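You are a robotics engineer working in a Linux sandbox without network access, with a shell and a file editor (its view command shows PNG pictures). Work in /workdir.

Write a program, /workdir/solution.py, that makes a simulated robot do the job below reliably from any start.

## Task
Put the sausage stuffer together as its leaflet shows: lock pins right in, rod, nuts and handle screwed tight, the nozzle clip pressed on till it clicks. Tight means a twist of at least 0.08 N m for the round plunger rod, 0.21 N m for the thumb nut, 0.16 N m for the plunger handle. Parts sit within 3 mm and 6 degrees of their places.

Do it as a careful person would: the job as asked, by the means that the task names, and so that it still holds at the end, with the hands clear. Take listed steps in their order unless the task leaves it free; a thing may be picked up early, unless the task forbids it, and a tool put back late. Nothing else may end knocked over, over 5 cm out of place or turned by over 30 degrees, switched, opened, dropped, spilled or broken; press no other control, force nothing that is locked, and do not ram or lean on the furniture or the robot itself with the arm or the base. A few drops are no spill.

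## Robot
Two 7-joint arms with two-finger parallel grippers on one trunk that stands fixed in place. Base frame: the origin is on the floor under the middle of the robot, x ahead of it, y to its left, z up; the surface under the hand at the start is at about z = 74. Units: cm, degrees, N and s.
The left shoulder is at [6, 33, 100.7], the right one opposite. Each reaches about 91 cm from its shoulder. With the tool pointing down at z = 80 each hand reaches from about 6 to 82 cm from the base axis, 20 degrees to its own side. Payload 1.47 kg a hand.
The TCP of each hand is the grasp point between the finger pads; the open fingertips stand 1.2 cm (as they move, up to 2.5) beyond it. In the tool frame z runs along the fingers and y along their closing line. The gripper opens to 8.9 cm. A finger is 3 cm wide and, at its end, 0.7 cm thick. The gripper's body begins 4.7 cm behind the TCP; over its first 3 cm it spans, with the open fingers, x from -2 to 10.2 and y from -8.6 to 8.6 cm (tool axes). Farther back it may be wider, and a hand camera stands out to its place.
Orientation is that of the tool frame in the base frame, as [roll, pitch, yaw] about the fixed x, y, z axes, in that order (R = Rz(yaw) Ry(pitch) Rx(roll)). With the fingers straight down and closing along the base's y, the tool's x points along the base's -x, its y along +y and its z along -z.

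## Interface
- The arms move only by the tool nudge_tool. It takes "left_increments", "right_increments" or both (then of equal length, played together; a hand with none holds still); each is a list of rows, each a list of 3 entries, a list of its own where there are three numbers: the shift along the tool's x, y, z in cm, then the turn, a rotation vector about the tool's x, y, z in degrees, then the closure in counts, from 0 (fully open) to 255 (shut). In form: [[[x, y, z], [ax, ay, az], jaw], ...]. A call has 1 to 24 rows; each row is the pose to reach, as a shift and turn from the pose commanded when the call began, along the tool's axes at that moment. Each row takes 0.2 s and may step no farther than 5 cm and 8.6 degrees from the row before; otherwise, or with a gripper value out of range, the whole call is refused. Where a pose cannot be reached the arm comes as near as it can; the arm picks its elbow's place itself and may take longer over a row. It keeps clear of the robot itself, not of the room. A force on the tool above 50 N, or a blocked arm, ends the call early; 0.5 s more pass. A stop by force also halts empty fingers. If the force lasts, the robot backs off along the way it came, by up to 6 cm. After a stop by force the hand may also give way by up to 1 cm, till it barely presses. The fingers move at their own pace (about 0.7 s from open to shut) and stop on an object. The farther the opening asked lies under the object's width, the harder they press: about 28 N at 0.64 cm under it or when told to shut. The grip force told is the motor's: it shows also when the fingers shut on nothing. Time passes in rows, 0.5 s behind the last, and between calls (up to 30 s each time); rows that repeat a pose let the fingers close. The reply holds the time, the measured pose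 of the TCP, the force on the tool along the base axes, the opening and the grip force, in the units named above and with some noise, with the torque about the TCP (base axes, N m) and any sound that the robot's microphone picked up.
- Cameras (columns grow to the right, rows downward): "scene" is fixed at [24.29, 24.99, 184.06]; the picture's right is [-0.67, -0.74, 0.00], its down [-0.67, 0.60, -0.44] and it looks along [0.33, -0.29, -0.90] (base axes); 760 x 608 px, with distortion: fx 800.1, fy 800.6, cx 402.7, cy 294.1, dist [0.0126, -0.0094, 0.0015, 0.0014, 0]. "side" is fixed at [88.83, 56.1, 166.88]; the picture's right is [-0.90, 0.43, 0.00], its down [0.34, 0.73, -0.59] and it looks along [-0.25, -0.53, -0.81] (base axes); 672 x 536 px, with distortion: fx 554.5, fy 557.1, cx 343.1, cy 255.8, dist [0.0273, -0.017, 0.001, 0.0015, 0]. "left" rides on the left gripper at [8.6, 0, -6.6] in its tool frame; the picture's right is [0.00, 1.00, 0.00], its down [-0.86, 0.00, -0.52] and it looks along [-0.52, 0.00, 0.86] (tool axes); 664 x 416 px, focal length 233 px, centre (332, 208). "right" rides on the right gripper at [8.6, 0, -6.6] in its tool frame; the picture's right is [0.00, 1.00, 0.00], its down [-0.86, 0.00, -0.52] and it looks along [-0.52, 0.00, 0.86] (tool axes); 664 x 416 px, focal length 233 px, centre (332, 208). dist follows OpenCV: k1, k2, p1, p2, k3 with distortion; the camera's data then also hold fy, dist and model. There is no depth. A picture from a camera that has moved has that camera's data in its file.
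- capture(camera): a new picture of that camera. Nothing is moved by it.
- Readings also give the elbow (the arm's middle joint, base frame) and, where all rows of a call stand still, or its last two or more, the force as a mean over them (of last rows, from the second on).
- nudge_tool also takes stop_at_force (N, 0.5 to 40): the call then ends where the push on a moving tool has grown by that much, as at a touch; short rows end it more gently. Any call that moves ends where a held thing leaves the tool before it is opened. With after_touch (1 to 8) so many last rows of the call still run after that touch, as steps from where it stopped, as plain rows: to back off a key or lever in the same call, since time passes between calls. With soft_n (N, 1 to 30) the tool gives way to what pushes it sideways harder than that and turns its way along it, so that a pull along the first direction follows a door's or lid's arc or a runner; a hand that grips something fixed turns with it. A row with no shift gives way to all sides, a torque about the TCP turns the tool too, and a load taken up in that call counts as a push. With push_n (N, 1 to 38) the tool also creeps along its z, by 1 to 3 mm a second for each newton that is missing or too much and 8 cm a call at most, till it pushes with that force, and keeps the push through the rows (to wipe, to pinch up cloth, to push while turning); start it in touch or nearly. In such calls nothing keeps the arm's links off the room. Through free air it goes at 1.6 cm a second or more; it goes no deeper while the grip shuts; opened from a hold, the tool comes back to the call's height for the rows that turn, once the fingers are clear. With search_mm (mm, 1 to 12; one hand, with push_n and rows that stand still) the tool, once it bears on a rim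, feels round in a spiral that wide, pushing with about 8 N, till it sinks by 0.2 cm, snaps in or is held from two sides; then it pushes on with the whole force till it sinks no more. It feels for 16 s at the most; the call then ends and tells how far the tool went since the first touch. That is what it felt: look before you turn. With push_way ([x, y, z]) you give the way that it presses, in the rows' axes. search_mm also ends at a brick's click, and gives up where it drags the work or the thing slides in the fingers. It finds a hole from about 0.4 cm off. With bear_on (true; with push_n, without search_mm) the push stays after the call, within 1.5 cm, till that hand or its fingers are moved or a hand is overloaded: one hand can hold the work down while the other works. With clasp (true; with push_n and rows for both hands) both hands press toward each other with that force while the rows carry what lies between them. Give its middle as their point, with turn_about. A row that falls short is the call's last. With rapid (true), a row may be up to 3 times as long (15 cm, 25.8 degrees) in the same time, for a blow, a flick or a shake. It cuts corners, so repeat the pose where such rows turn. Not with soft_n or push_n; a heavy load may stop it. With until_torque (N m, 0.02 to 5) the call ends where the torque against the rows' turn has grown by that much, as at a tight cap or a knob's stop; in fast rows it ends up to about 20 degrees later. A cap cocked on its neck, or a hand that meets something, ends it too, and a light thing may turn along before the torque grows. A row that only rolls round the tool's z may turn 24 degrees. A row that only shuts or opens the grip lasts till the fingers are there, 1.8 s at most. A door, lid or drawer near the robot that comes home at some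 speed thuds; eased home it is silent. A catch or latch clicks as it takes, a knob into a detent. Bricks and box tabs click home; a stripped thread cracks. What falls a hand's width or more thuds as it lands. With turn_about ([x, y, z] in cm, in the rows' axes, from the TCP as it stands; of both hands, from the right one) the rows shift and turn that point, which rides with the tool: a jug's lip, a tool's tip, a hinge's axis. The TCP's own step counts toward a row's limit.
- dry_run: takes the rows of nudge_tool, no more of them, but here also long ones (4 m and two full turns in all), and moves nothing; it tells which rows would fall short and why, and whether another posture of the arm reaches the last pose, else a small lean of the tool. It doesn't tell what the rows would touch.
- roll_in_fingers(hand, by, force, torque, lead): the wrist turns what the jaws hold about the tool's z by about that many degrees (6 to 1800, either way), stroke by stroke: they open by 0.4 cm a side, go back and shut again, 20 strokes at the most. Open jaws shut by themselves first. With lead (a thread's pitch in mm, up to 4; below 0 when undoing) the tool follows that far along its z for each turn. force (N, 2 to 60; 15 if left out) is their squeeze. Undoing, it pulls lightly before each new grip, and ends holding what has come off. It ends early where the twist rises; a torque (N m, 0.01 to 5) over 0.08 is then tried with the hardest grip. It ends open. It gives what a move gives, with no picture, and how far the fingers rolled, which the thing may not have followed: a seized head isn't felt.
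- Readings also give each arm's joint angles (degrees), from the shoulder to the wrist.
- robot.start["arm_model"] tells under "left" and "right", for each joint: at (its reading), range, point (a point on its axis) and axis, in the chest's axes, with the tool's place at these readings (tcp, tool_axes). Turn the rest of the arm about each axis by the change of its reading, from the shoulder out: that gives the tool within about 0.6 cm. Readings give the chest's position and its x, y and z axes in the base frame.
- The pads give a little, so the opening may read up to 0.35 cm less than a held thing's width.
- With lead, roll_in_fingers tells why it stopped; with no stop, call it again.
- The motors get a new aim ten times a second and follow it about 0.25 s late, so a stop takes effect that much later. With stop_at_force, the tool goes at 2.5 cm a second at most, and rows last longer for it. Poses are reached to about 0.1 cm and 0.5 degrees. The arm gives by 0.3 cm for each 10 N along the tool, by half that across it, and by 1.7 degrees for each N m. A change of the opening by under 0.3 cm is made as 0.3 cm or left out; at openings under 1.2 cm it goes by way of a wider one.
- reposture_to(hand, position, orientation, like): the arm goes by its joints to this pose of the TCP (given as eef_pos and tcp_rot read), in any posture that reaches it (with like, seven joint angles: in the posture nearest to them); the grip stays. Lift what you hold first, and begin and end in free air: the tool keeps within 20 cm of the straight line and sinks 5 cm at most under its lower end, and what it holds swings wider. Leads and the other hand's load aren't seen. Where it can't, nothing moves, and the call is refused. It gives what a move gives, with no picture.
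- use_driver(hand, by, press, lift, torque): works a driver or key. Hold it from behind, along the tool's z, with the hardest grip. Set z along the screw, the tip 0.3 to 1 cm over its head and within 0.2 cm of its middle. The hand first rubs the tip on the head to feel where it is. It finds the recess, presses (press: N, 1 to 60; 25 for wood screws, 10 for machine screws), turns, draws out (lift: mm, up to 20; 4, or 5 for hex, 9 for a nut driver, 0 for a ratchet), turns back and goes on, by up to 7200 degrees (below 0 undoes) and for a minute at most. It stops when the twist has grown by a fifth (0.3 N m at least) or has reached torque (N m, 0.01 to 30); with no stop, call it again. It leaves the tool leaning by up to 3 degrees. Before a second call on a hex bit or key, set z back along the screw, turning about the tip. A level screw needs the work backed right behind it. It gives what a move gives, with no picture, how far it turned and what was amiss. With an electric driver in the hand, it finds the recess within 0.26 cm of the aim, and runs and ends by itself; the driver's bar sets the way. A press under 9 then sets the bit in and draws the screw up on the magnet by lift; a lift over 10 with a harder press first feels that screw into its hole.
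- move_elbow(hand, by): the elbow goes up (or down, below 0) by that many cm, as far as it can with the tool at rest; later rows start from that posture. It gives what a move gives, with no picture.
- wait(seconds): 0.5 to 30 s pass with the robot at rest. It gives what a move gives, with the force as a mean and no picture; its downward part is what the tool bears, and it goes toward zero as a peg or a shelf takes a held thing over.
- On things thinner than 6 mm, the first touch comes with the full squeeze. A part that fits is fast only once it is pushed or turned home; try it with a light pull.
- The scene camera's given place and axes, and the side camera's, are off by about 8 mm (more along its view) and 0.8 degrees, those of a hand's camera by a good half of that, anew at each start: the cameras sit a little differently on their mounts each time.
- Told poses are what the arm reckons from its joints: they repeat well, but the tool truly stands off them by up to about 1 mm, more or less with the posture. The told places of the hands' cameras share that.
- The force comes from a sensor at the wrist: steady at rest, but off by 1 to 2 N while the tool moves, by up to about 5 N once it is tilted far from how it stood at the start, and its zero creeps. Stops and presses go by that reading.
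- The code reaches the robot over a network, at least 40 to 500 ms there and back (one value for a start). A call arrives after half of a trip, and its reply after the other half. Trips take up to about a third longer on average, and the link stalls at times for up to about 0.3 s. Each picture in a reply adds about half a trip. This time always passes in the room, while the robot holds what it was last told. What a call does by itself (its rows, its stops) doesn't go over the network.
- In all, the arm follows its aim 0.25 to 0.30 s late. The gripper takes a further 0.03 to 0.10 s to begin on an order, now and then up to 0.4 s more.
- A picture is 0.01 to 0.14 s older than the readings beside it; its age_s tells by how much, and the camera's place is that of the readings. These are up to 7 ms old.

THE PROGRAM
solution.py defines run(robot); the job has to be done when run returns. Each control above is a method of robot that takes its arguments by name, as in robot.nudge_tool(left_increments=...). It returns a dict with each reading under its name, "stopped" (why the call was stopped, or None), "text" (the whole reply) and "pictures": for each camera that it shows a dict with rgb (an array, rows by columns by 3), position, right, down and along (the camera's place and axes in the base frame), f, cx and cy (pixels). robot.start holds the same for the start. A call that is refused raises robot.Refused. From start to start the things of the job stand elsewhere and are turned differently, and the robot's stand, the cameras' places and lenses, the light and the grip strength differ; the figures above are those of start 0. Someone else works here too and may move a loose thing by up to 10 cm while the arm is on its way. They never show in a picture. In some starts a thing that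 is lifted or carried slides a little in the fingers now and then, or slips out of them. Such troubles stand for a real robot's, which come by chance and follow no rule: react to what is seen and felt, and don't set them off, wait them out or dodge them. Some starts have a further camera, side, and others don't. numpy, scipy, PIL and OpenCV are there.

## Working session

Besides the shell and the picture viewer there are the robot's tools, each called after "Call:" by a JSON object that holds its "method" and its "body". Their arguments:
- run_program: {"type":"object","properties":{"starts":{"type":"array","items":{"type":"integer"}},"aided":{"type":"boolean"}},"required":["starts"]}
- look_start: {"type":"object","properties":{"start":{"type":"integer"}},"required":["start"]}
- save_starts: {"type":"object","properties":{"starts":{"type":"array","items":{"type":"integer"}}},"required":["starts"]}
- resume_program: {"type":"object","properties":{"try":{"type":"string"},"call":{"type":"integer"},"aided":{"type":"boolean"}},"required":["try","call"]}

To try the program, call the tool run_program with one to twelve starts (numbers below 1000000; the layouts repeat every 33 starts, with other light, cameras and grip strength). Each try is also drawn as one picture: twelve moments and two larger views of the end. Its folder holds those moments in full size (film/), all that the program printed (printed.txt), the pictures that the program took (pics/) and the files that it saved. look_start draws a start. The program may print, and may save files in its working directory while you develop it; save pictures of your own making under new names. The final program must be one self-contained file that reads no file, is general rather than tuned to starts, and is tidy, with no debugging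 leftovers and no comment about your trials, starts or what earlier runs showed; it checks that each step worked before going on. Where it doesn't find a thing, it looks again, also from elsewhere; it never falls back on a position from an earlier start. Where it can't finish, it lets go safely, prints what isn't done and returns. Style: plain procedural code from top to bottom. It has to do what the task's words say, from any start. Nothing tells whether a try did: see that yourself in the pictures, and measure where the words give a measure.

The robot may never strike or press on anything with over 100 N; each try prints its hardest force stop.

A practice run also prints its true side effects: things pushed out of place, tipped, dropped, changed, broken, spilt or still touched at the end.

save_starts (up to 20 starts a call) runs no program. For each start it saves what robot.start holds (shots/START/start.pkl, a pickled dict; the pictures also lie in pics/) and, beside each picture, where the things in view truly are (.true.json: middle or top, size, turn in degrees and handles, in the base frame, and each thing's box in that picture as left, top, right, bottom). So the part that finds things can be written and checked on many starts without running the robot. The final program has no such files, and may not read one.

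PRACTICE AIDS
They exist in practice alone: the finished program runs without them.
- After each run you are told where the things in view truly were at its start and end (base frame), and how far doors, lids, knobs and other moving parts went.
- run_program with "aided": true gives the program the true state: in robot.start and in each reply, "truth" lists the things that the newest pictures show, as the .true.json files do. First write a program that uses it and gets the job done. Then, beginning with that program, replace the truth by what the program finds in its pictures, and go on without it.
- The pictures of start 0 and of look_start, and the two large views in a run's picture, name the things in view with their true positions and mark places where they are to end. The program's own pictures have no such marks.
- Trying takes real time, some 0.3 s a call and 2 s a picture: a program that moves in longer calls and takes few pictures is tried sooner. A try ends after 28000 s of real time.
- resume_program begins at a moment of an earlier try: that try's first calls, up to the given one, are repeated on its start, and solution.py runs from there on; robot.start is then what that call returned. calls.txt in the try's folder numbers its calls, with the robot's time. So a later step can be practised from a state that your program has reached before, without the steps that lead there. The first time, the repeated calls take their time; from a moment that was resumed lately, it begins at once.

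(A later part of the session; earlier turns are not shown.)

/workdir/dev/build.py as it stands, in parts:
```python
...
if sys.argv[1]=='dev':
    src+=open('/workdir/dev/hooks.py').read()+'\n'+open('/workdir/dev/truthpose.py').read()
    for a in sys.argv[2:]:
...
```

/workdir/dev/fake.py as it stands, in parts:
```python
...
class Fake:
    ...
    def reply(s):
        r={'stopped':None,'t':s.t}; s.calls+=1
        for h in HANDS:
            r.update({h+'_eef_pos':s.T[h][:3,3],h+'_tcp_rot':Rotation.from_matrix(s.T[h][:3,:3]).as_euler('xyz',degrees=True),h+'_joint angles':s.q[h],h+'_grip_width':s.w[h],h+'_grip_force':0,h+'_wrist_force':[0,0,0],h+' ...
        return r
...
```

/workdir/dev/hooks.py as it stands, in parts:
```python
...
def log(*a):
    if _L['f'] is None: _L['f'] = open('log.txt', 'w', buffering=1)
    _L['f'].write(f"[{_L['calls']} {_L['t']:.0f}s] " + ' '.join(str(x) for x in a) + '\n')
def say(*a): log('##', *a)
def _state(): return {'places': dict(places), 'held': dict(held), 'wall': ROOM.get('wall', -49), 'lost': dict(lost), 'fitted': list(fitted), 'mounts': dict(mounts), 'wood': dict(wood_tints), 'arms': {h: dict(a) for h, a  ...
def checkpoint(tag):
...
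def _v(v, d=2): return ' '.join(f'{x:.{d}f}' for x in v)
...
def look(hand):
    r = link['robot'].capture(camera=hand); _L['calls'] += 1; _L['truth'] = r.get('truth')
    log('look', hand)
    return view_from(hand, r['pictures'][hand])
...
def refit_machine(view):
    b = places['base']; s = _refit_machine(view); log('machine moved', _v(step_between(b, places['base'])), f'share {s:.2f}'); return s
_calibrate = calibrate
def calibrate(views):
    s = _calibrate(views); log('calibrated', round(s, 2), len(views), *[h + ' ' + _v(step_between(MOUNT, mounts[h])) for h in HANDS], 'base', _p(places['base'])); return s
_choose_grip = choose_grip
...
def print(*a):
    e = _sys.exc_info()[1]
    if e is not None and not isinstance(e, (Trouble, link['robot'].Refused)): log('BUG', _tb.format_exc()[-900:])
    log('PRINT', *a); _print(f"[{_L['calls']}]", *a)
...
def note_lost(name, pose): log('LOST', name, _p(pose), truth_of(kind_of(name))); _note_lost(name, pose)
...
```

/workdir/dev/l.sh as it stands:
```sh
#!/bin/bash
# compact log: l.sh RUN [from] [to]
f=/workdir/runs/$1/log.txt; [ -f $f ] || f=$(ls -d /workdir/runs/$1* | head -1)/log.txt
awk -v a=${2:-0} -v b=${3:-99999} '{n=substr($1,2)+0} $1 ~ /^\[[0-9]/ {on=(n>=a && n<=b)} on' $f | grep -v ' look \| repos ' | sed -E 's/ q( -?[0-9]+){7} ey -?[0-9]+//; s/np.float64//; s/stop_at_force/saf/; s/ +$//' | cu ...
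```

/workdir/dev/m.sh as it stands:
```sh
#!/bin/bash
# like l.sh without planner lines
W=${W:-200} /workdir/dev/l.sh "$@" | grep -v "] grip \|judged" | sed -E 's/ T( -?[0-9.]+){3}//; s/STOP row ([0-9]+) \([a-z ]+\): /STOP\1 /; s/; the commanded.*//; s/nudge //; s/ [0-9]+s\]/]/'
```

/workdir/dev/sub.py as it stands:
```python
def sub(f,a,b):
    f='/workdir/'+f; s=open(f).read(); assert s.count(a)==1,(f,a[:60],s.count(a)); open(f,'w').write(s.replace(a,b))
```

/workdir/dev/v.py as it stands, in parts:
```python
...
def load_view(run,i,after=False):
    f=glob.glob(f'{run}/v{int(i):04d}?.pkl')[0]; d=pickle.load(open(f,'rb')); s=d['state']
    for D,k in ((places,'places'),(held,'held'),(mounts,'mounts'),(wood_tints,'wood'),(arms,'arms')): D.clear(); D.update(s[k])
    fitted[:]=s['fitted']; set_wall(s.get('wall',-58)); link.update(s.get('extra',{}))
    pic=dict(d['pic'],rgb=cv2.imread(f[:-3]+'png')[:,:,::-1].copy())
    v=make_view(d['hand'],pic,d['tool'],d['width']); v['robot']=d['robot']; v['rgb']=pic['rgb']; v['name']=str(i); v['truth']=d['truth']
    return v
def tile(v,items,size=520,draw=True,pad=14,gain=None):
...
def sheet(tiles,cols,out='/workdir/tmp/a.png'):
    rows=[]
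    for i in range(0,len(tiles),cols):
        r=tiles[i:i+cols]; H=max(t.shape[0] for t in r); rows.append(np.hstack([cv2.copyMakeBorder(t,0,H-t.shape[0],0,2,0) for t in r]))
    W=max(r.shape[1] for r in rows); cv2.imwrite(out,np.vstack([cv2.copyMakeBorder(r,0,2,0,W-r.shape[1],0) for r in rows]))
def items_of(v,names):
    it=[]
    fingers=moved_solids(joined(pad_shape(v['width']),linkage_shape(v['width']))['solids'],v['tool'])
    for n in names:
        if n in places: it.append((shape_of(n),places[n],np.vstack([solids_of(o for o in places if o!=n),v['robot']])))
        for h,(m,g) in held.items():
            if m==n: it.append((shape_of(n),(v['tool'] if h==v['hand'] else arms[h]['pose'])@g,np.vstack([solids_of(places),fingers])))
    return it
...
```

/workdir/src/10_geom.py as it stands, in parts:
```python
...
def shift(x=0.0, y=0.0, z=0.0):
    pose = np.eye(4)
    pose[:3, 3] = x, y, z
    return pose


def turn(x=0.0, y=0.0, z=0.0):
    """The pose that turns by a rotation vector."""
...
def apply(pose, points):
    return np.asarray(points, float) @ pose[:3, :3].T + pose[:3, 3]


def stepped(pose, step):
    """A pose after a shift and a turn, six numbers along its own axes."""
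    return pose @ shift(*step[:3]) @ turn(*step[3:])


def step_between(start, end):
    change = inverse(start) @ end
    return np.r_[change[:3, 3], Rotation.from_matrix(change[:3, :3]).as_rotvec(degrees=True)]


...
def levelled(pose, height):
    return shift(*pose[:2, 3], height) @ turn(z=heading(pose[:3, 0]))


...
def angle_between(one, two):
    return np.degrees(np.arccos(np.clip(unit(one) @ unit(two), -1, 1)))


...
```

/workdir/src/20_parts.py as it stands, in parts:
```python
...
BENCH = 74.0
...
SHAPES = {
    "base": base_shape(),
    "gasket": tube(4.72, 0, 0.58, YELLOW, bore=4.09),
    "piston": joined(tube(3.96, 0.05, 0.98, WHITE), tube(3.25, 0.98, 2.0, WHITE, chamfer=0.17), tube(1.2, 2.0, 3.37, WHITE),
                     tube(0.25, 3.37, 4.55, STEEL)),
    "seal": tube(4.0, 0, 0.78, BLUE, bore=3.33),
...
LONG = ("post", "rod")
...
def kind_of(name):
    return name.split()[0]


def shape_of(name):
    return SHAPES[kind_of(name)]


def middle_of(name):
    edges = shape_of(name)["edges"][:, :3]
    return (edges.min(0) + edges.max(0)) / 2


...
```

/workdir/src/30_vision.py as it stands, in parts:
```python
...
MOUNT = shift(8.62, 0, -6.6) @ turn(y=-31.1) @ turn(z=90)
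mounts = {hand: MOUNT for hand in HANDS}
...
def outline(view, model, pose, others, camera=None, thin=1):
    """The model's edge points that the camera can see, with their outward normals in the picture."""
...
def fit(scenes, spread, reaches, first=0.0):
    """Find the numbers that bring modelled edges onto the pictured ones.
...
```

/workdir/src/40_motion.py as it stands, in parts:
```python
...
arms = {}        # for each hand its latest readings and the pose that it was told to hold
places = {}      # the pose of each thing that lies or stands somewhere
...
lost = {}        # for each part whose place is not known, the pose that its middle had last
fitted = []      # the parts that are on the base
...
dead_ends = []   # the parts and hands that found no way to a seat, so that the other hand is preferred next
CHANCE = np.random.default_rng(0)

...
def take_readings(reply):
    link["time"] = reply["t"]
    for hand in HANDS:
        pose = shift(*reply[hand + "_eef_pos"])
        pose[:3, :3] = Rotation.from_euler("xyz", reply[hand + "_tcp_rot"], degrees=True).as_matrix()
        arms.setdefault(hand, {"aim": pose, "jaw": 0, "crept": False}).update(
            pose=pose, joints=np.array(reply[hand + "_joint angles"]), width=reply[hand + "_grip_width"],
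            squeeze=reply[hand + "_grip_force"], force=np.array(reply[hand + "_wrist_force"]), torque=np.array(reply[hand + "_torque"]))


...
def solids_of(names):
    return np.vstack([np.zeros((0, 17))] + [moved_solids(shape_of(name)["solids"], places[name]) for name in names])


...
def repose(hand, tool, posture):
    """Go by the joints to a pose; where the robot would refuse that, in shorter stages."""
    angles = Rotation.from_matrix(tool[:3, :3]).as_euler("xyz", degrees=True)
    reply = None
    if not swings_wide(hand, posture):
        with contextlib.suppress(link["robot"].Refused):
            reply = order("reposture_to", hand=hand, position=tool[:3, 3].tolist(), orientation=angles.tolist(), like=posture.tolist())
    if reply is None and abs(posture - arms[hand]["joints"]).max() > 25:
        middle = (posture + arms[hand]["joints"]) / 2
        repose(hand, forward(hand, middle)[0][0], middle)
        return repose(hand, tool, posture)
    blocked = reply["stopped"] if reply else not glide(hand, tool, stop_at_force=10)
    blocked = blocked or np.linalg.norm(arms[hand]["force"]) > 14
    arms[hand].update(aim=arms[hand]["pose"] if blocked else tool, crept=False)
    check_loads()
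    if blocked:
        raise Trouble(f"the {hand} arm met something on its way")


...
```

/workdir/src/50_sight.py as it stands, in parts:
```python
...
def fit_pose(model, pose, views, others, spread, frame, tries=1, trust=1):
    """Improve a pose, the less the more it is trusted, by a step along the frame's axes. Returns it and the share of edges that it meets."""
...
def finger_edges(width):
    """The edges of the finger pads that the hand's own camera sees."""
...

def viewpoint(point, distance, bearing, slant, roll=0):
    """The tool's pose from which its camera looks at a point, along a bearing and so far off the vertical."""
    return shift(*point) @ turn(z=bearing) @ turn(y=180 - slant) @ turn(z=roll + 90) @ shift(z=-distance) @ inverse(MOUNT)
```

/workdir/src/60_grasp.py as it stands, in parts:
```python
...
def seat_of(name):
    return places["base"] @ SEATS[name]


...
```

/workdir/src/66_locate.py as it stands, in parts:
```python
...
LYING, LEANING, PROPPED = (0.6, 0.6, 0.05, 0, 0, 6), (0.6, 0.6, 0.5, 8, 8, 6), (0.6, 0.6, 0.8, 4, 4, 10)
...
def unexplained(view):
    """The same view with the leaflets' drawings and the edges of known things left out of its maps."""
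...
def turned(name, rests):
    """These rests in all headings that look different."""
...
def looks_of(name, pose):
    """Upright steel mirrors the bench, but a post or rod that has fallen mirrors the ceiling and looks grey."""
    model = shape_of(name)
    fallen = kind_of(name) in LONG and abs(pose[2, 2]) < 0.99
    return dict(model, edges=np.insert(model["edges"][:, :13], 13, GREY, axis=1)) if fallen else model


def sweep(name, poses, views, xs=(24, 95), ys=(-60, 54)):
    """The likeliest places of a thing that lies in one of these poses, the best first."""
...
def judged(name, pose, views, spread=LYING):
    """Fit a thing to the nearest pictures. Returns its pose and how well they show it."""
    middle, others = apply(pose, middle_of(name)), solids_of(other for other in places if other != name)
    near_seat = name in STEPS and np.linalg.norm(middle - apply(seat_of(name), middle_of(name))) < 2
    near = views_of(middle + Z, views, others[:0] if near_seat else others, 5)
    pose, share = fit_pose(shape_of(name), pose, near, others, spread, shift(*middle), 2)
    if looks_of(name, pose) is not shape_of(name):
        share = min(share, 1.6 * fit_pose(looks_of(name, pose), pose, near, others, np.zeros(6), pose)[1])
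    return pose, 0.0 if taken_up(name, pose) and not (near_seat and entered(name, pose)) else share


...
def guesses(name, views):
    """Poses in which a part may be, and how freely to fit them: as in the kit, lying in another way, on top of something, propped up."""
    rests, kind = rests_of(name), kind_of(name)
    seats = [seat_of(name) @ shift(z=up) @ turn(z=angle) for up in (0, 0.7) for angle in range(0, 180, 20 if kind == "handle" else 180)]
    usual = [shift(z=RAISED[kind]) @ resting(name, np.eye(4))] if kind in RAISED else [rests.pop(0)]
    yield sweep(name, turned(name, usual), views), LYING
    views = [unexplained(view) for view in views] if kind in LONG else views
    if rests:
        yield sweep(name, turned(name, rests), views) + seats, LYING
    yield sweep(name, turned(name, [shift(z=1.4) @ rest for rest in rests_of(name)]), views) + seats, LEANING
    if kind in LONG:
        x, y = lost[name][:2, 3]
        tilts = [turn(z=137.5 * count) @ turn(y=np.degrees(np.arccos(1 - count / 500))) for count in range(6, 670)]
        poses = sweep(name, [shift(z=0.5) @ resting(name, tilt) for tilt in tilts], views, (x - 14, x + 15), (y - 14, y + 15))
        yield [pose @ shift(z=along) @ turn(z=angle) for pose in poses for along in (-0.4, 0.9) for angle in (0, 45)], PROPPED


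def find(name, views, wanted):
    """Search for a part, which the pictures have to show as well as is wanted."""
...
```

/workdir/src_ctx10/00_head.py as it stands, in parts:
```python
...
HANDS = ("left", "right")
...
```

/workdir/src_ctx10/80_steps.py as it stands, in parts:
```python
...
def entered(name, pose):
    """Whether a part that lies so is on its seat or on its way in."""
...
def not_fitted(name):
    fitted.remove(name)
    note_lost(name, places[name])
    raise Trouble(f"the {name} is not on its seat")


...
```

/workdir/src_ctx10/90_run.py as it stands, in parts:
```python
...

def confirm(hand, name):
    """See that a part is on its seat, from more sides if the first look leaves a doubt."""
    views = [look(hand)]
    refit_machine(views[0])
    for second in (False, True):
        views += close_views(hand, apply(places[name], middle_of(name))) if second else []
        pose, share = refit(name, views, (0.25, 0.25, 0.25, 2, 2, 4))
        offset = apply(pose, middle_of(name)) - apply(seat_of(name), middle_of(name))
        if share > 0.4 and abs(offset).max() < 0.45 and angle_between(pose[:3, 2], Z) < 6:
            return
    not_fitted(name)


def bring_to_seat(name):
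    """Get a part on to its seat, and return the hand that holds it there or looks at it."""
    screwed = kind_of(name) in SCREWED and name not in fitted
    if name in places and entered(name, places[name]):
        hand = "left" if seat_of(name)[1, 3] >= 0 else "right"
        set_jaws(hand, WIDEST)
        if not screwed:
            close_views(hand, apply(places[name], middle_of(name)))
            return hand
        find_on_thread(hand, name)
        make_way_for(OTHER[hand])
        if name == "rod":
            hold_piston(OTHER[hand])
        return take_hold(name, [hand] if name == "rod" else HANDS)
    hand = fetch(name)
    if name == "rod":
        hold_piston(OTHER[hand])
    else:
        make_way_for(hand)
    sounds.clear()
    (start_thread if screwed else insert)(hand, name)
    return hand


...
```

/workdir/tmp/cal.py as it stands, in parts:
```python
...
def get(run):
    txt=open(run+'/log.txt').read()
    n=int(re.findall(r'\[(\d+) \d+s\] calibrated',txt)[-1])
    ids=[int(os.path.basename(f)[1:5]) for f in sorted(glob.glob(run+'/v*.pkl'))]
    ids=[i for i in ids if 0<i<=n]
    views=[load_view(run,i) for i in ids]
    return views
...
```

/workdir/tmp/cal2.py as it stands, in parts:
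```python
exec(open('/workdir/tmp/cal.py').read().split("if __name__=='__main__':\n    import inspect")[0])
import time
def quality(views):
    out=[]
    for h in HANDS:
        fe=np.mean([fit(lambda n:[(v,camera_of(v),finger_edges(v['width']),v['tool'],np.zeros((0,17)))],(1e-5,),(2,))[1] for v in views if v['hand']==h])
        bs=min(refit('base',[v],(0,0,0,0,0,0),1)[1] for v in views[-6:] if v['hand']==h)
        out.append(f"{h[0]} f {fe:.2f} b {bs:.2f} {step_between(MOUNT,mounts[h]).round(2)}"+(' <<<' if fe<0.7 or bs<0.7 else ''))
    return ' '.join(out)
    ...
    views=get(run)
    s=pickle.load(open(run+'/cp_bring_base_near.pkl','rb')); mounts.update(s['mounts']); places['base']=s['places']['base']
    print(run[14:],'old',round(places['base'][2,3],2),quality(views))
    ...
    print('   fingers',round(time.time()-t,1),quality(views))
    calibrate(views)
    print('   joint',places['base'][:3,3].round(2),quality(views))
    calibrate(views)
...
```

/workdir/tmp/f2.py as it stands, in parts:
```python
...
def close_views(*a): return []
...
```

```bash
cd /workdir && cp -r src src_ctx11 && cat > tmp/e.py <<'E'
exec(open('/workdir/dev/sub.py').read())
s=open('src/50_sight.py').read()
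a=s.index('def calibrate(views):'); b=s.index('def viewpoint(')
s=s[:a]+'''def calibrate(views, drift=1e-4):
    """Find how the cameras sit on the hands, from pictures of the base and of the fingers; given their spread, the arms' drifts too."""
    start, others = levelled(places["base"], BENCH), solids_of(name for name in places if name != "base")
    pads = [finger_edges(view["width"]) for view in views]
    blinds = [np.vstack([others, view["robot"]]) for view in views]

    def scenes(numbers):
        base, own, rows = stepped(start, numbers[:6]), dict(zip(HANDS, numbers[6:].reshape(2, 9))), []
        for view, edges, blind in zip(views, pads, blinds):
            tool = shift(*own[view["hand"]][6:]) @ view["tool"]
            camera = tool @ stepped(mounts[view["hand"]], own[view["hand"]][:6])
            rows += [(view, camera, SHAPES["base"], base, blind), (view, camera, edges, tool, others[:0])]
        return rows

    numbers, share, _ = fit(scenes, (1, 1, 1e-4, 1e-4, 1e-4, 3) + (0.3, 0.3, 0.3, 0.5, 0.5, 0.5, drift, drift, drift) * 2, (12, 9, 6, 4, 3, 2, 2))
    places["base"] = stepped(start, numbers[:6])
    for hand, own in zip(HANDS, numbers[6:].reshape(2, 9)):
        mounts[hand], drifts[hand] = stepped(mounts[hand], own[:6]), drifts[hand] + own[6:]
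        arms[hand].update({key: shift(*own[6:]) @ arms[hand][key] for key in ("pose", "aim")})
    return share


'''+s[b:]
open('src/50_sight.py','w').write(s)
sub('src/40_motion.py','''CHANCE = np''','''drifts = {hand: np.zeros(3) for hand in HANDS}      # how far each tool stands off the place that its arm reckons
CHANCE = np''')
sub('src/40_motion.py','''pose = shift(*reply[hand + "_eef_pos"])''','''pose = shift(*drifts[hand] + reply[hand + "_eef_pos"])''')
sub('src/40_motion.py','''position=tool[:3, 3].tolist(), orientation''','''position=(tool[:3, 3] - drifts[hand]).tolist(), orientation''')
sub('src/66_locate.py','''    calibrate(views)
    for kind in''','''    calibrate(views, 0.1)
    for kind in''')
sub('dev/hooks.py',"""'mounts': dict(mounts),""","""'mounts': dict(mounts), 'drifts': dict(drifts),""")
sub('dev/hooks.py',"""mounts.update(s['mounts']);""","""mounts.update(s['mounts']); drifts.update(s.get('drifts', {}));""")
sub('dev/hooks.py',"""def calibrate(views):
    s = _calibrate(views); log('calibrated', round(s, 2), len(views), *[h + ' ' + _v(step_between(MOUNT, mounts[h])) for h in HANDS],""","""def calibrate(views, *a):
    s = _calibrate(views, *a); log('calibrated', round(s, 2), len(views), *[h + ' ' + _v(step_between(MOUNT, mounts[h])) + ' drift ' + _v(drifts[h]) for h in HANDS],""")
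E
python3 tmp/e.py; cat dev/lib.py | head -20; grep -n "def levelled" -A6 src/*.py
cat > tmp/t.py <<'E'
exec(open('/workdir/tmp/cal2.py').read().split("if __name__=='__main__':\n  for run")[0])
for run in sys.argv[1:]:
    views=get(run)
    for h in HANDS: drifts[h]=np.zeros(3); mounts[h]=MOUNT
    calibrate(views[:8])
    t=time.time()
    sh=calibrate(views,0.1)
    for v in views: v['tool']=shift(*drifts[v['hand']])@v['tool']
    print(run[5:],round(sh,2),round(time.time()-t,1),drifts['left'].round(2),drifts['right'].round(2),re.sub(r'\[.*?\]','',quality(views)))
E
(python3 tmp/t.py runs/044_start* runs/043_start[1-3]* > tmp/c1.txt & python3 tmp/t.py runs/042_start* runs/043_start[4-8]* runs/041_start[79] > tmp/c2.txt; wait; cat tmp/c1.txt tmp/c2.txt | tr -s ' ')
```

```text
import sys,pickle,glob,json,time,os
sys.path.insert(0,'/workdir/dev')
for f in sorted(glob.glob('/workdir/src/*.py')): exec(compile(open(f).read(),f,'exec'))
np.set_printoptions(precision=2,suppress=True,linewidth=170)
def load_cp(f):
    s=pickle.load(open(glob.glob(f)[0],'rb'))
    for D,k in ((places,'places'),(held,'held'),(mounts,'mounts'),(wood_tints,'wood'),(arms,'arms')): D.clear(); D.update(s[k])
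    fitted[:]=s['fitted']; set_wall(s.get('wall',-58)); link.update(s.get('extra',{}))
def who(tool,width,without=()):
    r=sorted((round(float(hand_gap(solids_of([n]),tool,width)),2),n) for n in places if n not in without)
    return r[:2]
src/10_geom.py:65:def levelled(pose, height):
src/10_geom.py-66-    return shift(*pose[:2, 3], height) @ turn(z=heading(pose[:3, 0]))
src/10_geom.py-67-
src/10_geom.py-68-
src/10_geom.py-69-def wrapped(angle, period=360.0):
src/10_geom.py-70-    return (angle + period / 2) % period - period / 2
src/10_geom.py-71-
044_start36 0.84 1.5 [-0.01 -0.02 -0.03] [ 0.01 0.02 -0.02] l f 0.91 b 0.81 r f 0.86 b 0.87 
044_start37 0.81 1.9 [ 0.17 0.02 -0.01] [-0.17 -0.02 -0.35] l f 0.86 b 0.80 r f 0.93 b 0.68 <<<
044_start38 0.85 1.5 [-0.02 0.04 -0.06] [ 0.02 -0.04 -0.01] l f 0.91 b 0.83 r f 0.92 b 0.74 
044_start39 0.8 1.4 [-0.04 -0.02 -0.07] [0.04 0.02 0.01] l f 0.85 b 0.73 r f 0.94 b 0.81 
044_start40 0.84 1.7 [-0.03 0.02 -0.11] [ 0.03 -0.02 -0.07] l f 0.95 b 0.81 r f 0.97 b 0.76 
044_start41 0.84 1.5 [ 0.03 -0.03 -0.05] [-0.03 0.03 -0.04] l f 0.72 b 0.84 r f 0.92 b 0.76 
044_start42 0.84 1.5 [-0.06 -0.04 -0.21] [ 0.06 0.04 -0.07] l f 0.91 b 0.78 r f 0.91 b 0.81 
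044_start43 0.81 1.5 [ 0.02 -0.01 -0.03] [-0.02 0.01 -0.08] l f 0.71 b 0.83 r f 0.83 b 0.74 
044_start44 0.85 1.6 [ 0.01 -0.05 -0.07] [-0.01 0.05 -0.06] l f 0.93 b 0.80 r f 0.92 b 0.82 
044_start45 0.81 1.5 [-0.03 0.03 -0.03] [ 0.03 -0.03 -0.02] l f 0.92 b 0.74 r f 0.87 b 0.83 
044_start46 0.83 1.8 [ 0.03 -0.02 -0.01] [-0.03 0.02 -0.07] l f 0.88 b 0.80 r f 0.84 b 0.77 
044_start47 0.83 1.5 [-0.08 0. -0.16] [ 0.08 -0. 0.09] l f 0.95 b 0.82 r f 0.92 b 0.74 
043_start1 0.84 1.2 [-0.03 0.03 -0.04] [ 0.03 -0.03 -0.04] l f 0.91 b 0.81 r f 0.82 b 0.77 
043_start15 0.85 1.3 [-0.02 0.02 -0.1 ] [ 0.02 -0.02 -0.04] l f 0.92 b 0.83 r f 0.92 b 0.78 
043_start2 0.83 1.8 [ 0.02 -0.05 0.09] [-0.02 0.05 -0.09] l f 0.93 b 0.80 r f 0.92 b 0.79 
043_start27 0.85 1.7 [-0. -0. -0.07] [ 0. 0. -0.1] l f 0.89 b 0.81 r f 0.92 b 0.80 
043_start28 0.78 1.4 [-0.01 -0.01 -0.04] [0.01 0.01 0.03] l f 0.82 b 0.74 r f 0.83 b 0.69 <<<
043_start29 0.8 1.3 [-0.01 -0.02 -0. ] [ 0.01 0.02 -0.09] l f 0.84 b 0.73 r f 0.89 b 0.85 
043_start30 0.85 1.1 [-0.01 -0.02 -0.06] [ 0.01 0.02 -0.06] l f 0.91 b 0.81 r f 0.96 b 0.82 
043_start31 0.81 1.3 [-0.05 0.03 -0.14] [ 0.05 -0.03 -0.03] l f 0.91 b 0.80 r f 0.85 b 0.76 
043_start33 0.79 1.3 [-0.01 -0.02 -0.1 ] [ 0.01 0.02 -0.15] l f 0.87 b 0.77 r f 0.91 b 0.83 
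042_start14 0.84 1.4 [ 0.05 0.02 -0.1 ] [-0.05 -0.02 -0.26] l f 0.90 b 0.80 r f 0.94 b 0.80 
042_start16 0.8 1.5 [-0.01 0.04 0.01] [ 0.01 -0.04 -0.02] l f 0.88 b 0.64 <<< r f 0.93 b 0.79 
042_start17 0.82 1.6 [ 0.02 0.01 -0.04] [-0.02 -0.01 -0.07] l f 0.89 b 0.81 r f 0.82 b 0.81 
042_start18 0.83 1.5 [ 0. 0.04 -0.04] [-0. -0.04 -0.07] l f 0.94 b 0.83 r f 0.93 b 0.72 
042_start19 0.85 1.5 [ 0. 0.04 -0.04] [-0. -0.04 0.02] l f 0.93 b 0.82 r f 0.94 b 0.80 
042_start20 0.8 1.7 [ 0.05 0.01 -0.16] [-0.05 -0.01 -0.07] l f 0.89 b 0.77 r f 0.83 b 0.76 
042_start21 0.82 1.5 [-0.08 -0.04 -0.04] [ 0.08 0.04 -0.03] l f 0.93 b 0.67 <<< r f 0.93 b 0.82 
042_start22 0.83 1.4 [-0.02 -0.02 -0.08] [ 0.02 0.02 -0.02] l f 0.91 b 0.78 r f 0.91 b 0.77 
042_start23 0.8 1.7 [ 0.03 -0.01 -0.09] [-0.03 0.01 -0.06] l f 0.91 b 0.73 r f 0.95 b 0.84 
042_start24 0.82 1.5 [ 0.01 0.02 -0.09] [-0.01 -0.02 -0.09] l f 0.90 b 0.81 r f 0.84 b 0.82 
042_start25 0.82 1.9 [ 0.03 -0.08 -0.07] [-0.03 0.08 -0.1 ] l f 0.90 b 0.76 r f 0.91 b 0.81 
042_start26 0.84 1.5 [ 0.03 -0.01 -0.07] [-0.03 0.01 -0.04] l f 0.89 b 0.77 r f 0.83 b 0.83 
043_start4 0.83 1.8 [ 0.03 -0.08 -0.02] [-0.03 0.08 -0.06] l f 0.96 b 0.87 r f 0.91 b 0.79 
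043_start5 0.82 1.9 [ 0.01 0.1 -0. ] [-0.02 -0.1 0.09] l f 0.92 b 0.79 r f 0.88 b 0.69 <<<
043_start8 0.8 1.4 [ 0.05 -0.01 0.01] [-0.05 0.01 -0.02] l f 0.93 b 0.81 r f 0.85 b 0.72 
041_start7 0.79 1.3 [ 0.08 0.03 -0.1 ] [-0.08 -0.02 -0.2 ] l f 0.95 b 0.85 r f 0.89 b 0.56 <<<
041_start9 0.79 1.6 [-0.03 -0.08 -0.11] [0.03 0.08 0.01] l f 0.85 b 0.67 <<< r f 0.82 b 0.86 
```

```bash
cd /workdir && grep -n '"post"' -A4 src/20_parts.py | head -30; cat > tmp/t.py <<'E'
exec(open('/workdir/dev/v.py').read().split("if __name__")[0])
import re
for run in sorted(glob.glob('runs/04[34]_start*')):
    txt=open(run+'/log.txt').read()
    out=[]
    for m in re.finditer(r'inserted (post \d)',txt):
        name=m.group(1)
        k=re.search(r'\[(\d+) \d+s\] look',txt[m.end():]); v=load_view(run,k.group(1))
        refit_machine(v)
        model=shape_of(name); top=dict(model,edges=model['edges'][model['edges'][:,2]>15.5])
        oth=solids_of(o for o in places if o!=name)
        n=len(outline(v,top,places[name],np.vstack([oth,v['robot']]))['points'])
        p,s=fit_pose(top,places[name],[v],oth,(0.25,0.25,0.15,0,0,0),places[name],6)
        out.append(f"{v['name']} n {n} {s:.2f}")
    print(run[5:],*out,sep=' | ')
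E
python3 tmp/t.py; grep "\] top post" runs/044_start37/log.txt | head -4;  grep -h "\] top post" runs/04[234]_start*/log.txt | awk '{print $NF}' | sort -n | awk '{a[NR]=$1} END{for(i=1;i<=NR;i+=8) printf "%s ",a[i]}'
```

```text
55:    "post": joined(box((-0.7, 0.7), (-0.7, 0.7), (0, 16.45), STEEL), tube(0.4, 16.45, 19.05, STEEL, chamfer=0.1),
56-                   both_sides(moved(spot(0.3, 0.7), shift(z=2.1) @ BACKWARD))),
57-    "pin": moved(joined(hexagon(1.63, 0, 2.0, YELLOW), tube(0.2, 2.0, 5.0, STEEL)), FORWARD),
58-    "crossbar": joined(box((-1.6, 1.6), (-9.8, 9.8), (0, 1.38), RED, 0.06), spot(0.8, 1.38),
59-                       both_sides(moved(spot(0.5, 1.38), shift(y=8.2)))),
--
81:LONG = ("post", "rod")
82-STEPS = ("gasket", "piston", "seal", "rod", "barrel", "post 2", "post 1", "pin 1", "pin 2", "crossbar", "nut 1", "nut 2", "handle", "nozzle", "clip")
83-
84-ROUND = [turn(z=angle) for angle in range(0, 360, 15)]
85-TWO_WAYS = [np.eye(4), turn(z=180)]
--
87:              "post": TWO_WAYS, "crossbar": TWO_WAYS, "handle": TWO_WAYS, "clip": TWO_WAYS, "full_rack": TWO_WAYS,
88-              "pin": [turn(x=angle) for angle in range(0, 360, 60)], "nozzle": [turn(x=angle) for angle in range(0, 360, 30)]}
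89-
90-# The ways in which a part can lie on the bench, as rotation vectors, the handiest first.
91:RESTS = {"rod": [(0, 90, 0), (0, 0, 0)], "post": [(0, 90, 0), (90, 0, 0), (0, 0, 0)], "nozzle": [(0, -6, 0), (0, 90, 0)],
92-         "handle": [(0, 0, 0), (0, 90, 0), (0, 180, 0)], "clip": [(0, 90, 0), (0, 0, 0), (0, 180, 0)],
93-         "nut": [(0, 0, 0), (0, 90, 0), (0, 180, 0)], "barrel": [(0, 0, 0), (0, 90, 0)], "crossbar": [(0, 0, 0), (0, 90, 0)],
94-         "piston": [(0, 0, 0), (0, 143, 0)]}
95-
043_start1 | 277 n 64 0.93 | 299 n 64 0.87
043_start15 | 276 n 62 0.75
043_start2 | 297 n 64 0.92 | 319 n 64 0.81
043_start27 | 380 n 65 0.89 | 403 n 64 0.91
043_start28 | 271 n 66 0.84 | 292 n 64 0.71
043_start29 | 276 n 65 0.89 | 295 n 64 0.69
043_start30 | 275 n 64 0.90 | 297 n 64 0.83
043_start31 | 250 n 64 0.88 | 270 n 64 0.81
043_start33 | 259 n 55 0.67 | 283 n 36 0.85
043_start4 | 283 n 64 0.85 | 304 n 36 0.96
043_start5 | 306 n 65 0.91 | 326 n 64 0.86
043_start8 | 264 n 64 0.85 | 284 n 64 0.81
044_start36 | 300 n 64 0.83 | 320 n 64 0.87
044_start37 | 470 n 64 0.71 | 492 n 34 0.33
044_start38 | 278 n 65 0.88 | 299 n 64 0.82
044_start39 | 287 n 54 0.81 | 308 n 64 0.77
044_start40 | 312 n 54 0.78 | 332 n 64 0.79
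044_start41 | 321 n 62 0.75 | 343 n 64 0.85
044_start42 | 270 n 64 0.92 | 289 n 64 0.81
044_start43 | 430 n 64 0.94 | 451 n 64 0.91
044_start44 | 336 n 64 0.92 | 357 n 64 0.78
044_start45 | 348 n 65 0.85 | 368 n 64 0.78
044_start46 | 297 n 65 0.89 | 317 n 64 0.76
044_start47 | 409 n 55 0.76 | 431 n 55 0.82
[561 1151s] top post 1 58.85 5.61 off seat -0.00 -0.00 share 0.34
[561 1151s] top post 2 59.36 -10.78 off seat 0.00 0.00 share 0.00
[571 1196s] top post 1 58.88 5.64 off seat 0.00 -0.00 share 0.36
[571 1196s] top post 2 59.37 -10.75 off seat 0.00 0.00 share 0.00
0.00 0.00 0.00 0.00 0.48 0.67 0.71 0.74 0.76 0.78 0.79 0.81 0.82 0.83 0.84 0.86 0.88 
```

```bash
cd /workdir && cat > tmp/e.py <<'E'
exec(open('/workdir/dev/sub.py').read())
s=open('src/90_run.py').read()
a=s.index('def confirm(hand, name):'); b=s.index('def bring_to_seat(')
s=s[:a]+'''def on_its_seat(name, views):
    """Whether the pictures show a part on its seat. The sides of a post look the same at any height, so only its upper end counts."""
    model, middle, wanted = shape_of(name), middle_of(name), 0.4
    if kind_of(name) == "post":
        model, middle, wanted = dict(model, edges=model["edges"][model["edges"][:, 2] > 15.5]), 17 * Z, 0.5
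    others = solids_of(other for other in places if other != name)
    pose, share = fit_pose(model, places[name], views, others, (0.25, 0.25, 0.25, 2, 2, 4), shift(*apply(places[name], middle)), 6)
    return share > wanted and abs(apply(pose, middle) - apply(seat_of(name), middle)).max() < 0.45 and angle_between(pose[:3, 2], Z) < 6


def confirm(hand, name):
    """See that a part is on its seat, from more sides if the first look leaves a doubt."""
    views = [look(hand)]
    refit_machine(views[0])
    if not on_its_seat(name, views) and not on_its_seat(name, views + close_views(hand, apply(places[name], middle_of(name)))):
        not_fitted(name)


'''+s[b:]
open('src/90_run.py','w').write(s)
E
python3 tmp/e.py; cat > tmp/t.py <<'E'
exec(open('/workdir/dev/v.py').read().split("if __name__")[0])
import re
_fp=fit_pose
def fit_pose(*a,**k):
    global last
    r=_fp(*a,**k); last=r; return r
for run in sorted(glob.glob('runs/04[234]_start*')):
    txt=open(run+'/log.txt').read()
    out=[]
    for m in re.finditer(r'inserted (post \d)',txt):
        name=m.group(1)
        k=re.search(r'\[(\d+) \d+s\] look',txt[m.end():]); v=load_view(run,k.group(1))
        refit_machine(v)
        ok=on_its_seat(name,[v])
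        out.append(f"{v['name']} {ok} {last[1]:.2f} {(apply(last[0],17*Z)-apply(seat_of(name),17*Z)).round(2)} {angle_between(last[0][:3,2],Z):.1f}")
    print(run[5:],*out,sep=' | ')
E
python3 tmp/t.py
```

```text
042_start14 | 323 True 0.81 [ 0.03 -0.03  0.01] 0.7 | 345 True 0.88 [ 0.04 -0.02  0.07] 0.3
042_start16 | 327 True 0.81 [ 0.03 -0.03  0.02] 0.4 | 350 True 0.96 [ 0.   -0.08  0.06] 0.9
042_start17 | 340 True 0.77 [0.05 0.04 0.13] 0.8 | 360 True 0.82 [-0.02  0.03  0.05] 0.3
042_start18 | 274 True 0.82 [-0.06  0.02  0.  ] 0.5 | 295 True 0.97 [ 0.03 -0.1   0.05] 0.7
042_start19 | 269 True 0.86 [ 0.13 -0.02 -0.01] 0.3 | 288 True 0.92 [ 0.01 -0.05  0.05] 0.2
042_start20 | 330 True 0.71 [0.04 0.02 0.04] 0.7 | 351 True 0.71 [0.04 0.01 0.04] 0.9
042_start21 | 304 True 0.90 [-0.2   0.05  0.05] 0.4 | 325 True 0.82 [-0.03 -0.04  0.06] 0.1
042_start22 | 288 True 0.85 [0.11 0.02 0.04] 0.3 | 308 True 0.71 [ 0.01 -0.01 -0.1 ] 0.2
042_start23 | 294 True 0.66 [0.05 0.01 0.05] 0.2 | 314 True 0.74 [0.01 0.01 0.09] 0.2
042_start24 | 273 True 0.81 [0.03 0.01 0.07] 0.3 | 293 True 0.76 [ 0.01 -0.06  0.1 ] 0.4
042_start25 | 280 True 0.89 [-0.1  -0.01 -0.03] 0.3 | 300 True 0.71 [ 0.02 -0.11  0.11] 0.4
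042_start26 | 245 True 0.92 [ 0.08  0.01 -0.01] 0.2 | 265 True 0.90 [0.03 0.   0.06] 0.2
043_start1 | 277 True 0.92 [-0.11  0.01  0.01] 0.2 | 299 True 0.88 [-0.01 -0.06  0.02] 0.4
043_start15 | 276 True 0.75 [ 0.03 -0.    0.04] 0.1
043_start2 | 297 True 0.92 [-0.07 -0.   -0.07] 0.6 | 319 True 0.81 [ 0.02 -0.05 -0.01] 0.1
043_start27 | 380 True 0.90 [-0.1   0.02  0.  ] 0.4 | 403 True 0.89 [0.01 0.04 0.09] 0.2
043_start28 | 271 True 0.85 [-0.07  0.01 -0.01] 0.2 | 292 True 0.72 [ 0.01 -0.05  0.03] 0.3
043_start29 | 276 True 0.89 [-0.07 -0.01 -0.02] 0.2 | 295 True 0.72 [ 0.02 -0.02  0.05] 0.2
043_start30 | 275 True 0.90 [-0.06 -0.01 -0.02] 0.3 | 297 True 0.82 [0.01 0.01 0.07] 0.3
043_start31 | 250 True 0.92 [-0.09  0.    0.  ] 0.4 | 270 True 0.80 [-0.    0.    0.11] 0.5
043_start33 | 259 True 0.69 [-0.   -0.01  0.05] 0.4 | 283 True 0.89 [-0.01 -0.06  0.05] 0.5
043_start4 | 283 True 0.86 [0.06 0.01 0.03] 0.2 | 304 True 0.99 [ 0.03 -0.11  0.06] 0.7
043_start5 | 306 True 0.91 [-0.09  0.05  0.05] 0.1 | 326 True 0.86 [ 0.01 -0.02  0.02] 0.2
043_start8 | 264 True 0.82 [ 0.09 -0.01  0.04] 0.1 | 284 True 0.81 [ 0.01 -0.    0.05] 0.1
044_start36 | 300 True 0.82 [ 0.06 -0.    0.04] 0.3 | 320 True 0.87 [ 0.02 -0.07  0.01] 0.1
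044_start37 | 470 True 0.73 [-0.05 -0.02 -0.  ] 0.4 | 492 False 0.29 [0.04 0.02 0.04] 0.2
044_start38 | 278 True 0.87 [-0.09  0.01  0.05] 0.6 | 299 True 0.81 [-0.02  0.01  0.08] 0.3
044_start39 | 287 True 0.81 [0.04 0.01 0.04] 0.2 | 308 True 0.77 [-0.01 -0.05  0.06] 0.1
044_start40 | 312 True 0.81 [-0.    0.01  0.02] 0.1 | 332 True 0.77 [-0.    0.08  0.05] 0.2
044_start41 | 321 True 0.70 [-0.08  0.    0.09] 0.5 | 343 True 0.85 [ 0.02 -0.07  0.04] 0.2
044_start42 | 270 True 0.92 [-0.06  0.01  0.03] 0.2 | 289 True 0.82 [-0.   -0.08  0.09] 0.2
044_start43 | 430 True 0.94 [-0.11  0.02  0.06] 0.6 | 451 True 0.92 [ 0.01 -0.14  0.02] 0.3
044_start44 | 336 True 0.93 [-0.08 -0.01  0.01] 0.4 | 357 True 0.78 [-0.01  0.06  0.08] 0.2
044_start45 | 348 True 0.85 [ 0.14 -0.01  0.05] 0.3 | 368 True 0.77 [-0.   -0.06  0.06] 0.5
044_start46 | 297 True 0.90 [ 0.11 -0.    0.05] 0.2 | 317 True 0.77 [0.01 0.01 0.07] 0.4
044_start47 | 409 True 0.77 [-0.05  0.01  0.04] 0.6 | 431 True 0.81 [0.1  0.02 0.03] 0.1
```

```bash
cd /workdir && dev/m.sh 044_start37 556 625 | grep -v "^\[[0-9]*\] [lr] " | cut -c1-200 | head -30; ls runs/044_start37/v0[56]*.pkl | tr '\n' ' ' | sed 's/runs.044_start37.//g'
```

```text
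[558] held crossbar change -0.01 0.01 -0.06 -0.03 0.44 0.28 share 0.88
[561] held crossbar change -0.16 0.01 0.27 -0.02 1.19 0.11 share 0.84
[561] machine moved 0.22 -0.10 -0.34 0.00 -0.00 -0.27 share 0.70
[561] top post 1 58.85 5.61 off seat -0.00 -0.00 share 0.34
[561] top post 2 59.36 -10.78 off seat 0.00 0.00 share 0.00
[563] held crossbar change 0.02 -0.00 0.09 -0.00 -0.25 -0.05 share 0.86
[564] lined up crossbar err -0.00 -0.07 6.15 0.03 -0.04 0.26 [('red crossbar', [59.0, -2.4, 98.3], -88.0, 1, [97.4, 99.1])]
[567] PRINT Trouble: the crossbar did not go in.
[567] RECOVER (False,) held ['crossbar'] lost []
[571] held crossbar change 0.02 -0.00 0.04 -0.00 -0.28 -0.02 share 0.98
[571] machine moved 0.02 0.02 -0.01 0.00 -0.00 -0.11 share 0.68
[571] top post 1 58.88 5.64 off seat 0.00 -0.00 share 0.36
[571] top post 2 59.37 -10.75 off seat 0.00 0.00 share 0.00
[573] held crossbar change 0.01 -0.00 0.01 -0.01 -0.10 0.00 share 0.88
[574] lined up crossbar err 0.03 -0.03 6.11 0.11 -0.21 0.13 [('red crossbar', [59.0, -2.5, 98.3], -88.0, 1, [97.5, 99.1])]
[577] PRINT Trouble: the crossbar did not go in.
[577] RECOVER (True,) held ['crossbar'] lost []
[584] held crossbar change 0.01 0.00 0.02 -0.02 -0.21 0.00 share 0.98
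[589] refit crossbar 41.89 8.94 74.00 | 0.0 -0.0 135.1 moved -0.11 -0.06 0.02 share 0.88
[589] again crossbar 41.89 8.94 74.00 | 0.0 -0.0 135.1 share 0.88 [('red crossbar', [41.8, 9.1, 74.7], -135.0, 0, [74.0, 75.4])]
[613] refit crossbar 41.73 9.32 74.21 | -0.0 0.0 135.3 moved -0.34 0.19 0.00 share 0.99
[613] again crossbar 41.73 9.32 74.21 | -0.0 0.0 135.3 share 0.99 [('red crossbar', [41.8, 9.1, 74.7], -135.0, 0, [74.0, 75.4])]
[618] held crossbar change 0.06 0.01 0.00 -0.08 -0.33 1.17 share 0.34
[618] held crossbar change 0.08 0.19 0.02 -0.14 -0.78 -0.20 share 0.97
[621] held crossbar change 0.00 0.01 0.00 -0.01 0.12 -0.02 share 0.95
[621] machine moved -0.57 0.32 -0.02 -0.00 -0.00 0.43 share 0.72
[621] top post 1 58.24 5.94 off seat -0.00 -0.00 share 0.35
[621] top post 2 58.86 -10.46 off seat 0.02 -0.01 share 0.78
[623] held crossbar change 0.00 0.00 0.00 -0.01 -0.05 -0.02 share 0.89
[624] lined up crossbar err -0.02 0.02 6.03 -0.11 -0.12 -0.00 [('red crossbar', [58.9, -2.4, 98.5], -88.0, 1, [97.7, 99.3])]
v0500l.pkl v0503l.pkl v0505l.pkl v0524r.pkl v0529r.pkl v0534r.pkl v0536r.pkl v0553r.pkl v0558r.pkl v0561r.pkl v0563r.pkl v0571r.pkl v0573r.pkl v0584r.pkl v0589r.pkl v0593l.pkl v0595l.pkl v0597l.pkl v0599l.pkl v0603r.pkl v0605r.pkl v0607r.pkl v0609r.pkl v0613l.pkl v0618l.pkl v0621l.pkl v0623l.pkl v0631l.pkl v0633l.pkl v0644l.pkl v0649l.pkl v0652l.pkl v0654l.pkl v0656l.pkl v0658l.pkl v0662r.pkl v0664r.pkl v0666r.pkl v0668r.pkl v0672l.pkl v0677l.pkl v0680l.pkl v0682l.pkl v0690l.pkl v0692l.pkl 
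```

```bash
cd /workdir && cat > tmp/t.py <<'E'
exec(open('/workdir/dev/v.py').read().split("if __name__")[0])
run='runs/044_start37'
views=[load_view(run,i) for i in (593,595,597,599,603,605,607,609)]
print([ (t['centre'],t['yaw'],t['tilt'],t['foot_top_z']) for t in views[1]['truth'] if 'post' in t['name']], seat_of('post 1')[:3,3])
for n in [n for n in places if n.startswith('missing')]: del places[n]
fitted.remove('post 1'); note_lost('post 1',places['post 1'])
_bj=best_judged
def best_judged(name,poses,*a):
    p,s=_bj(name,poses,*a); print('  judged',len(poses),None if p is None else (p[:3,3].round(2),round(angle_between(p[:3,2],Z),1)),round(s,2)); return p,s
find('post 1',views,0.68)
print('post 1' in places and (places['post 1'], entered('post 1',places['post 1'])))
sheet([tile(v,items_of(v,['post 1'] if 'post 1' in places else ['barrel']),420) for v in (views[0],views[1],views[2],views[5])],4)
E
python3 tmp/t.py
```

```text
[([58.5, 6.6, 87.3], -88.0, 6, [77.7, 96.9]), ([59.1, -10.7, 85.0], -88.0, 0, [75.5, 94.6])] [58.88  5.64 75.5 ]
  judged 8 (array([59.97, -9.28, 74.8 ]), np.float64(0.0)) 0.95
(array([[ 0.81, -0.59, -0.  , 59.97],
       [ 0.59,  0.81,  0.  , -9.28],
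       [ 0.  , -0.  ,  1.  , 74.8 ],
       [ 0.  ,  0.  ,  0.  ,  1.  ]]), np.False_)
```

View /workdir/tmp/a.png

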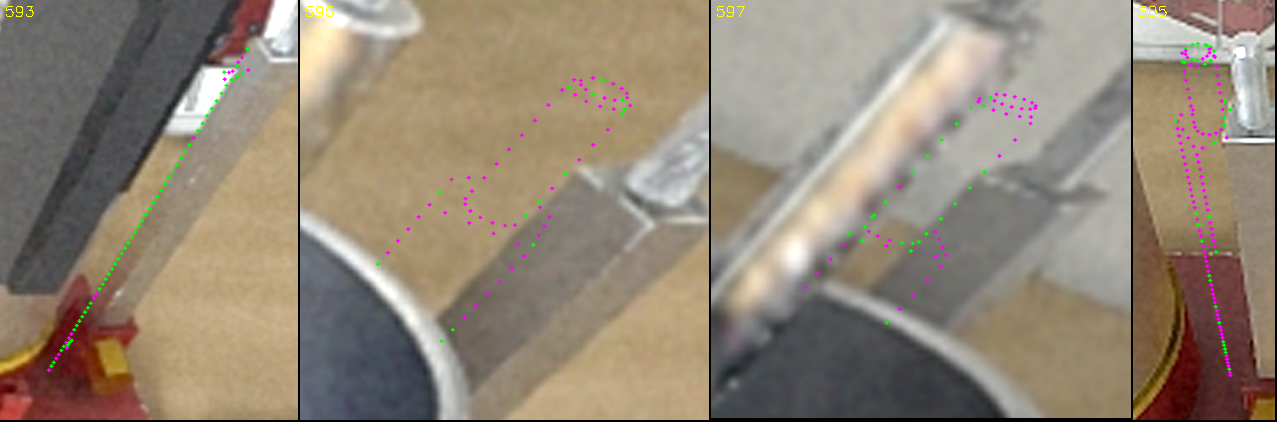

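```bash
cd /workdir && cat > tmp/e.py <<'E'
exec(open('/workdir/dev/sub.py').read())
sub('src/66_locate.py','''    """Poses in which a part may be, and how freely to fit them: as in the kit, lying in another way, on top of something, propped up."""''',
'''    """Poses in which a part may be, and how freely to fit them: stuck in its socket, as in the kit, lying otherwise, on something, propped up."""''')
sub('src/66_locate.py','''    yield sweep(name, turned(name, usual), views), LYING
    views = [unexplained(view) for view in views] if kind in LONG else views
''','''    if kind == "post" and np.linalg.norm((lost[name] - seat_of(name))[:2, 3]) < 3:
        leans = [np.eye(4)] + [turn(z=angle) @ turn(y=5) @ turn(z=-angle) for angle in range(0, 360, 60)]
        yield [seat_of(name) @ shift(z=up) @ lean for up in (0, 1.1, 2.2, 3.3) for lean in leans], LEANING
    views = [unexplained(view) for view in views] if kind in LONG else views
    yield sweep(name, turned(name, usual), views), LYING
''')
sub('src/66_locate.py','''    if looks_of(name, pose) is not shape_of(name):
''','''    if kind_of(name) in LONG and len(near) < 3 <= len(views):
        share *= 0.55 + 0.15 * len(near)
    if looks_of(name, pose) is not shape_of(name):
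''')
E
python3 tmp/e.py; python3 tmp/t.py
```

```text
[([58.5, 6.6, 87.3], -88.0, 6, [77.7, 96.9]), ([59.1, -10.7, 85.0], -88.0, 0, [75.5, 94.6])] [58.88  5.64 75.5 ]
  judged 28 (array([58.59,  5.66, 78.07]), np.float64(5.6)) 0.74
(array([[ 1.  , -0.09, -0.  , 58.59],
       [ 0.09,  0.99,  0.1 ,  5.66],
       [-0.01, -0.1 ,  1.  , 78.07],
       [ 0.  ,  0.  ,  0.  ,  1.  ]]), np.False_)
```

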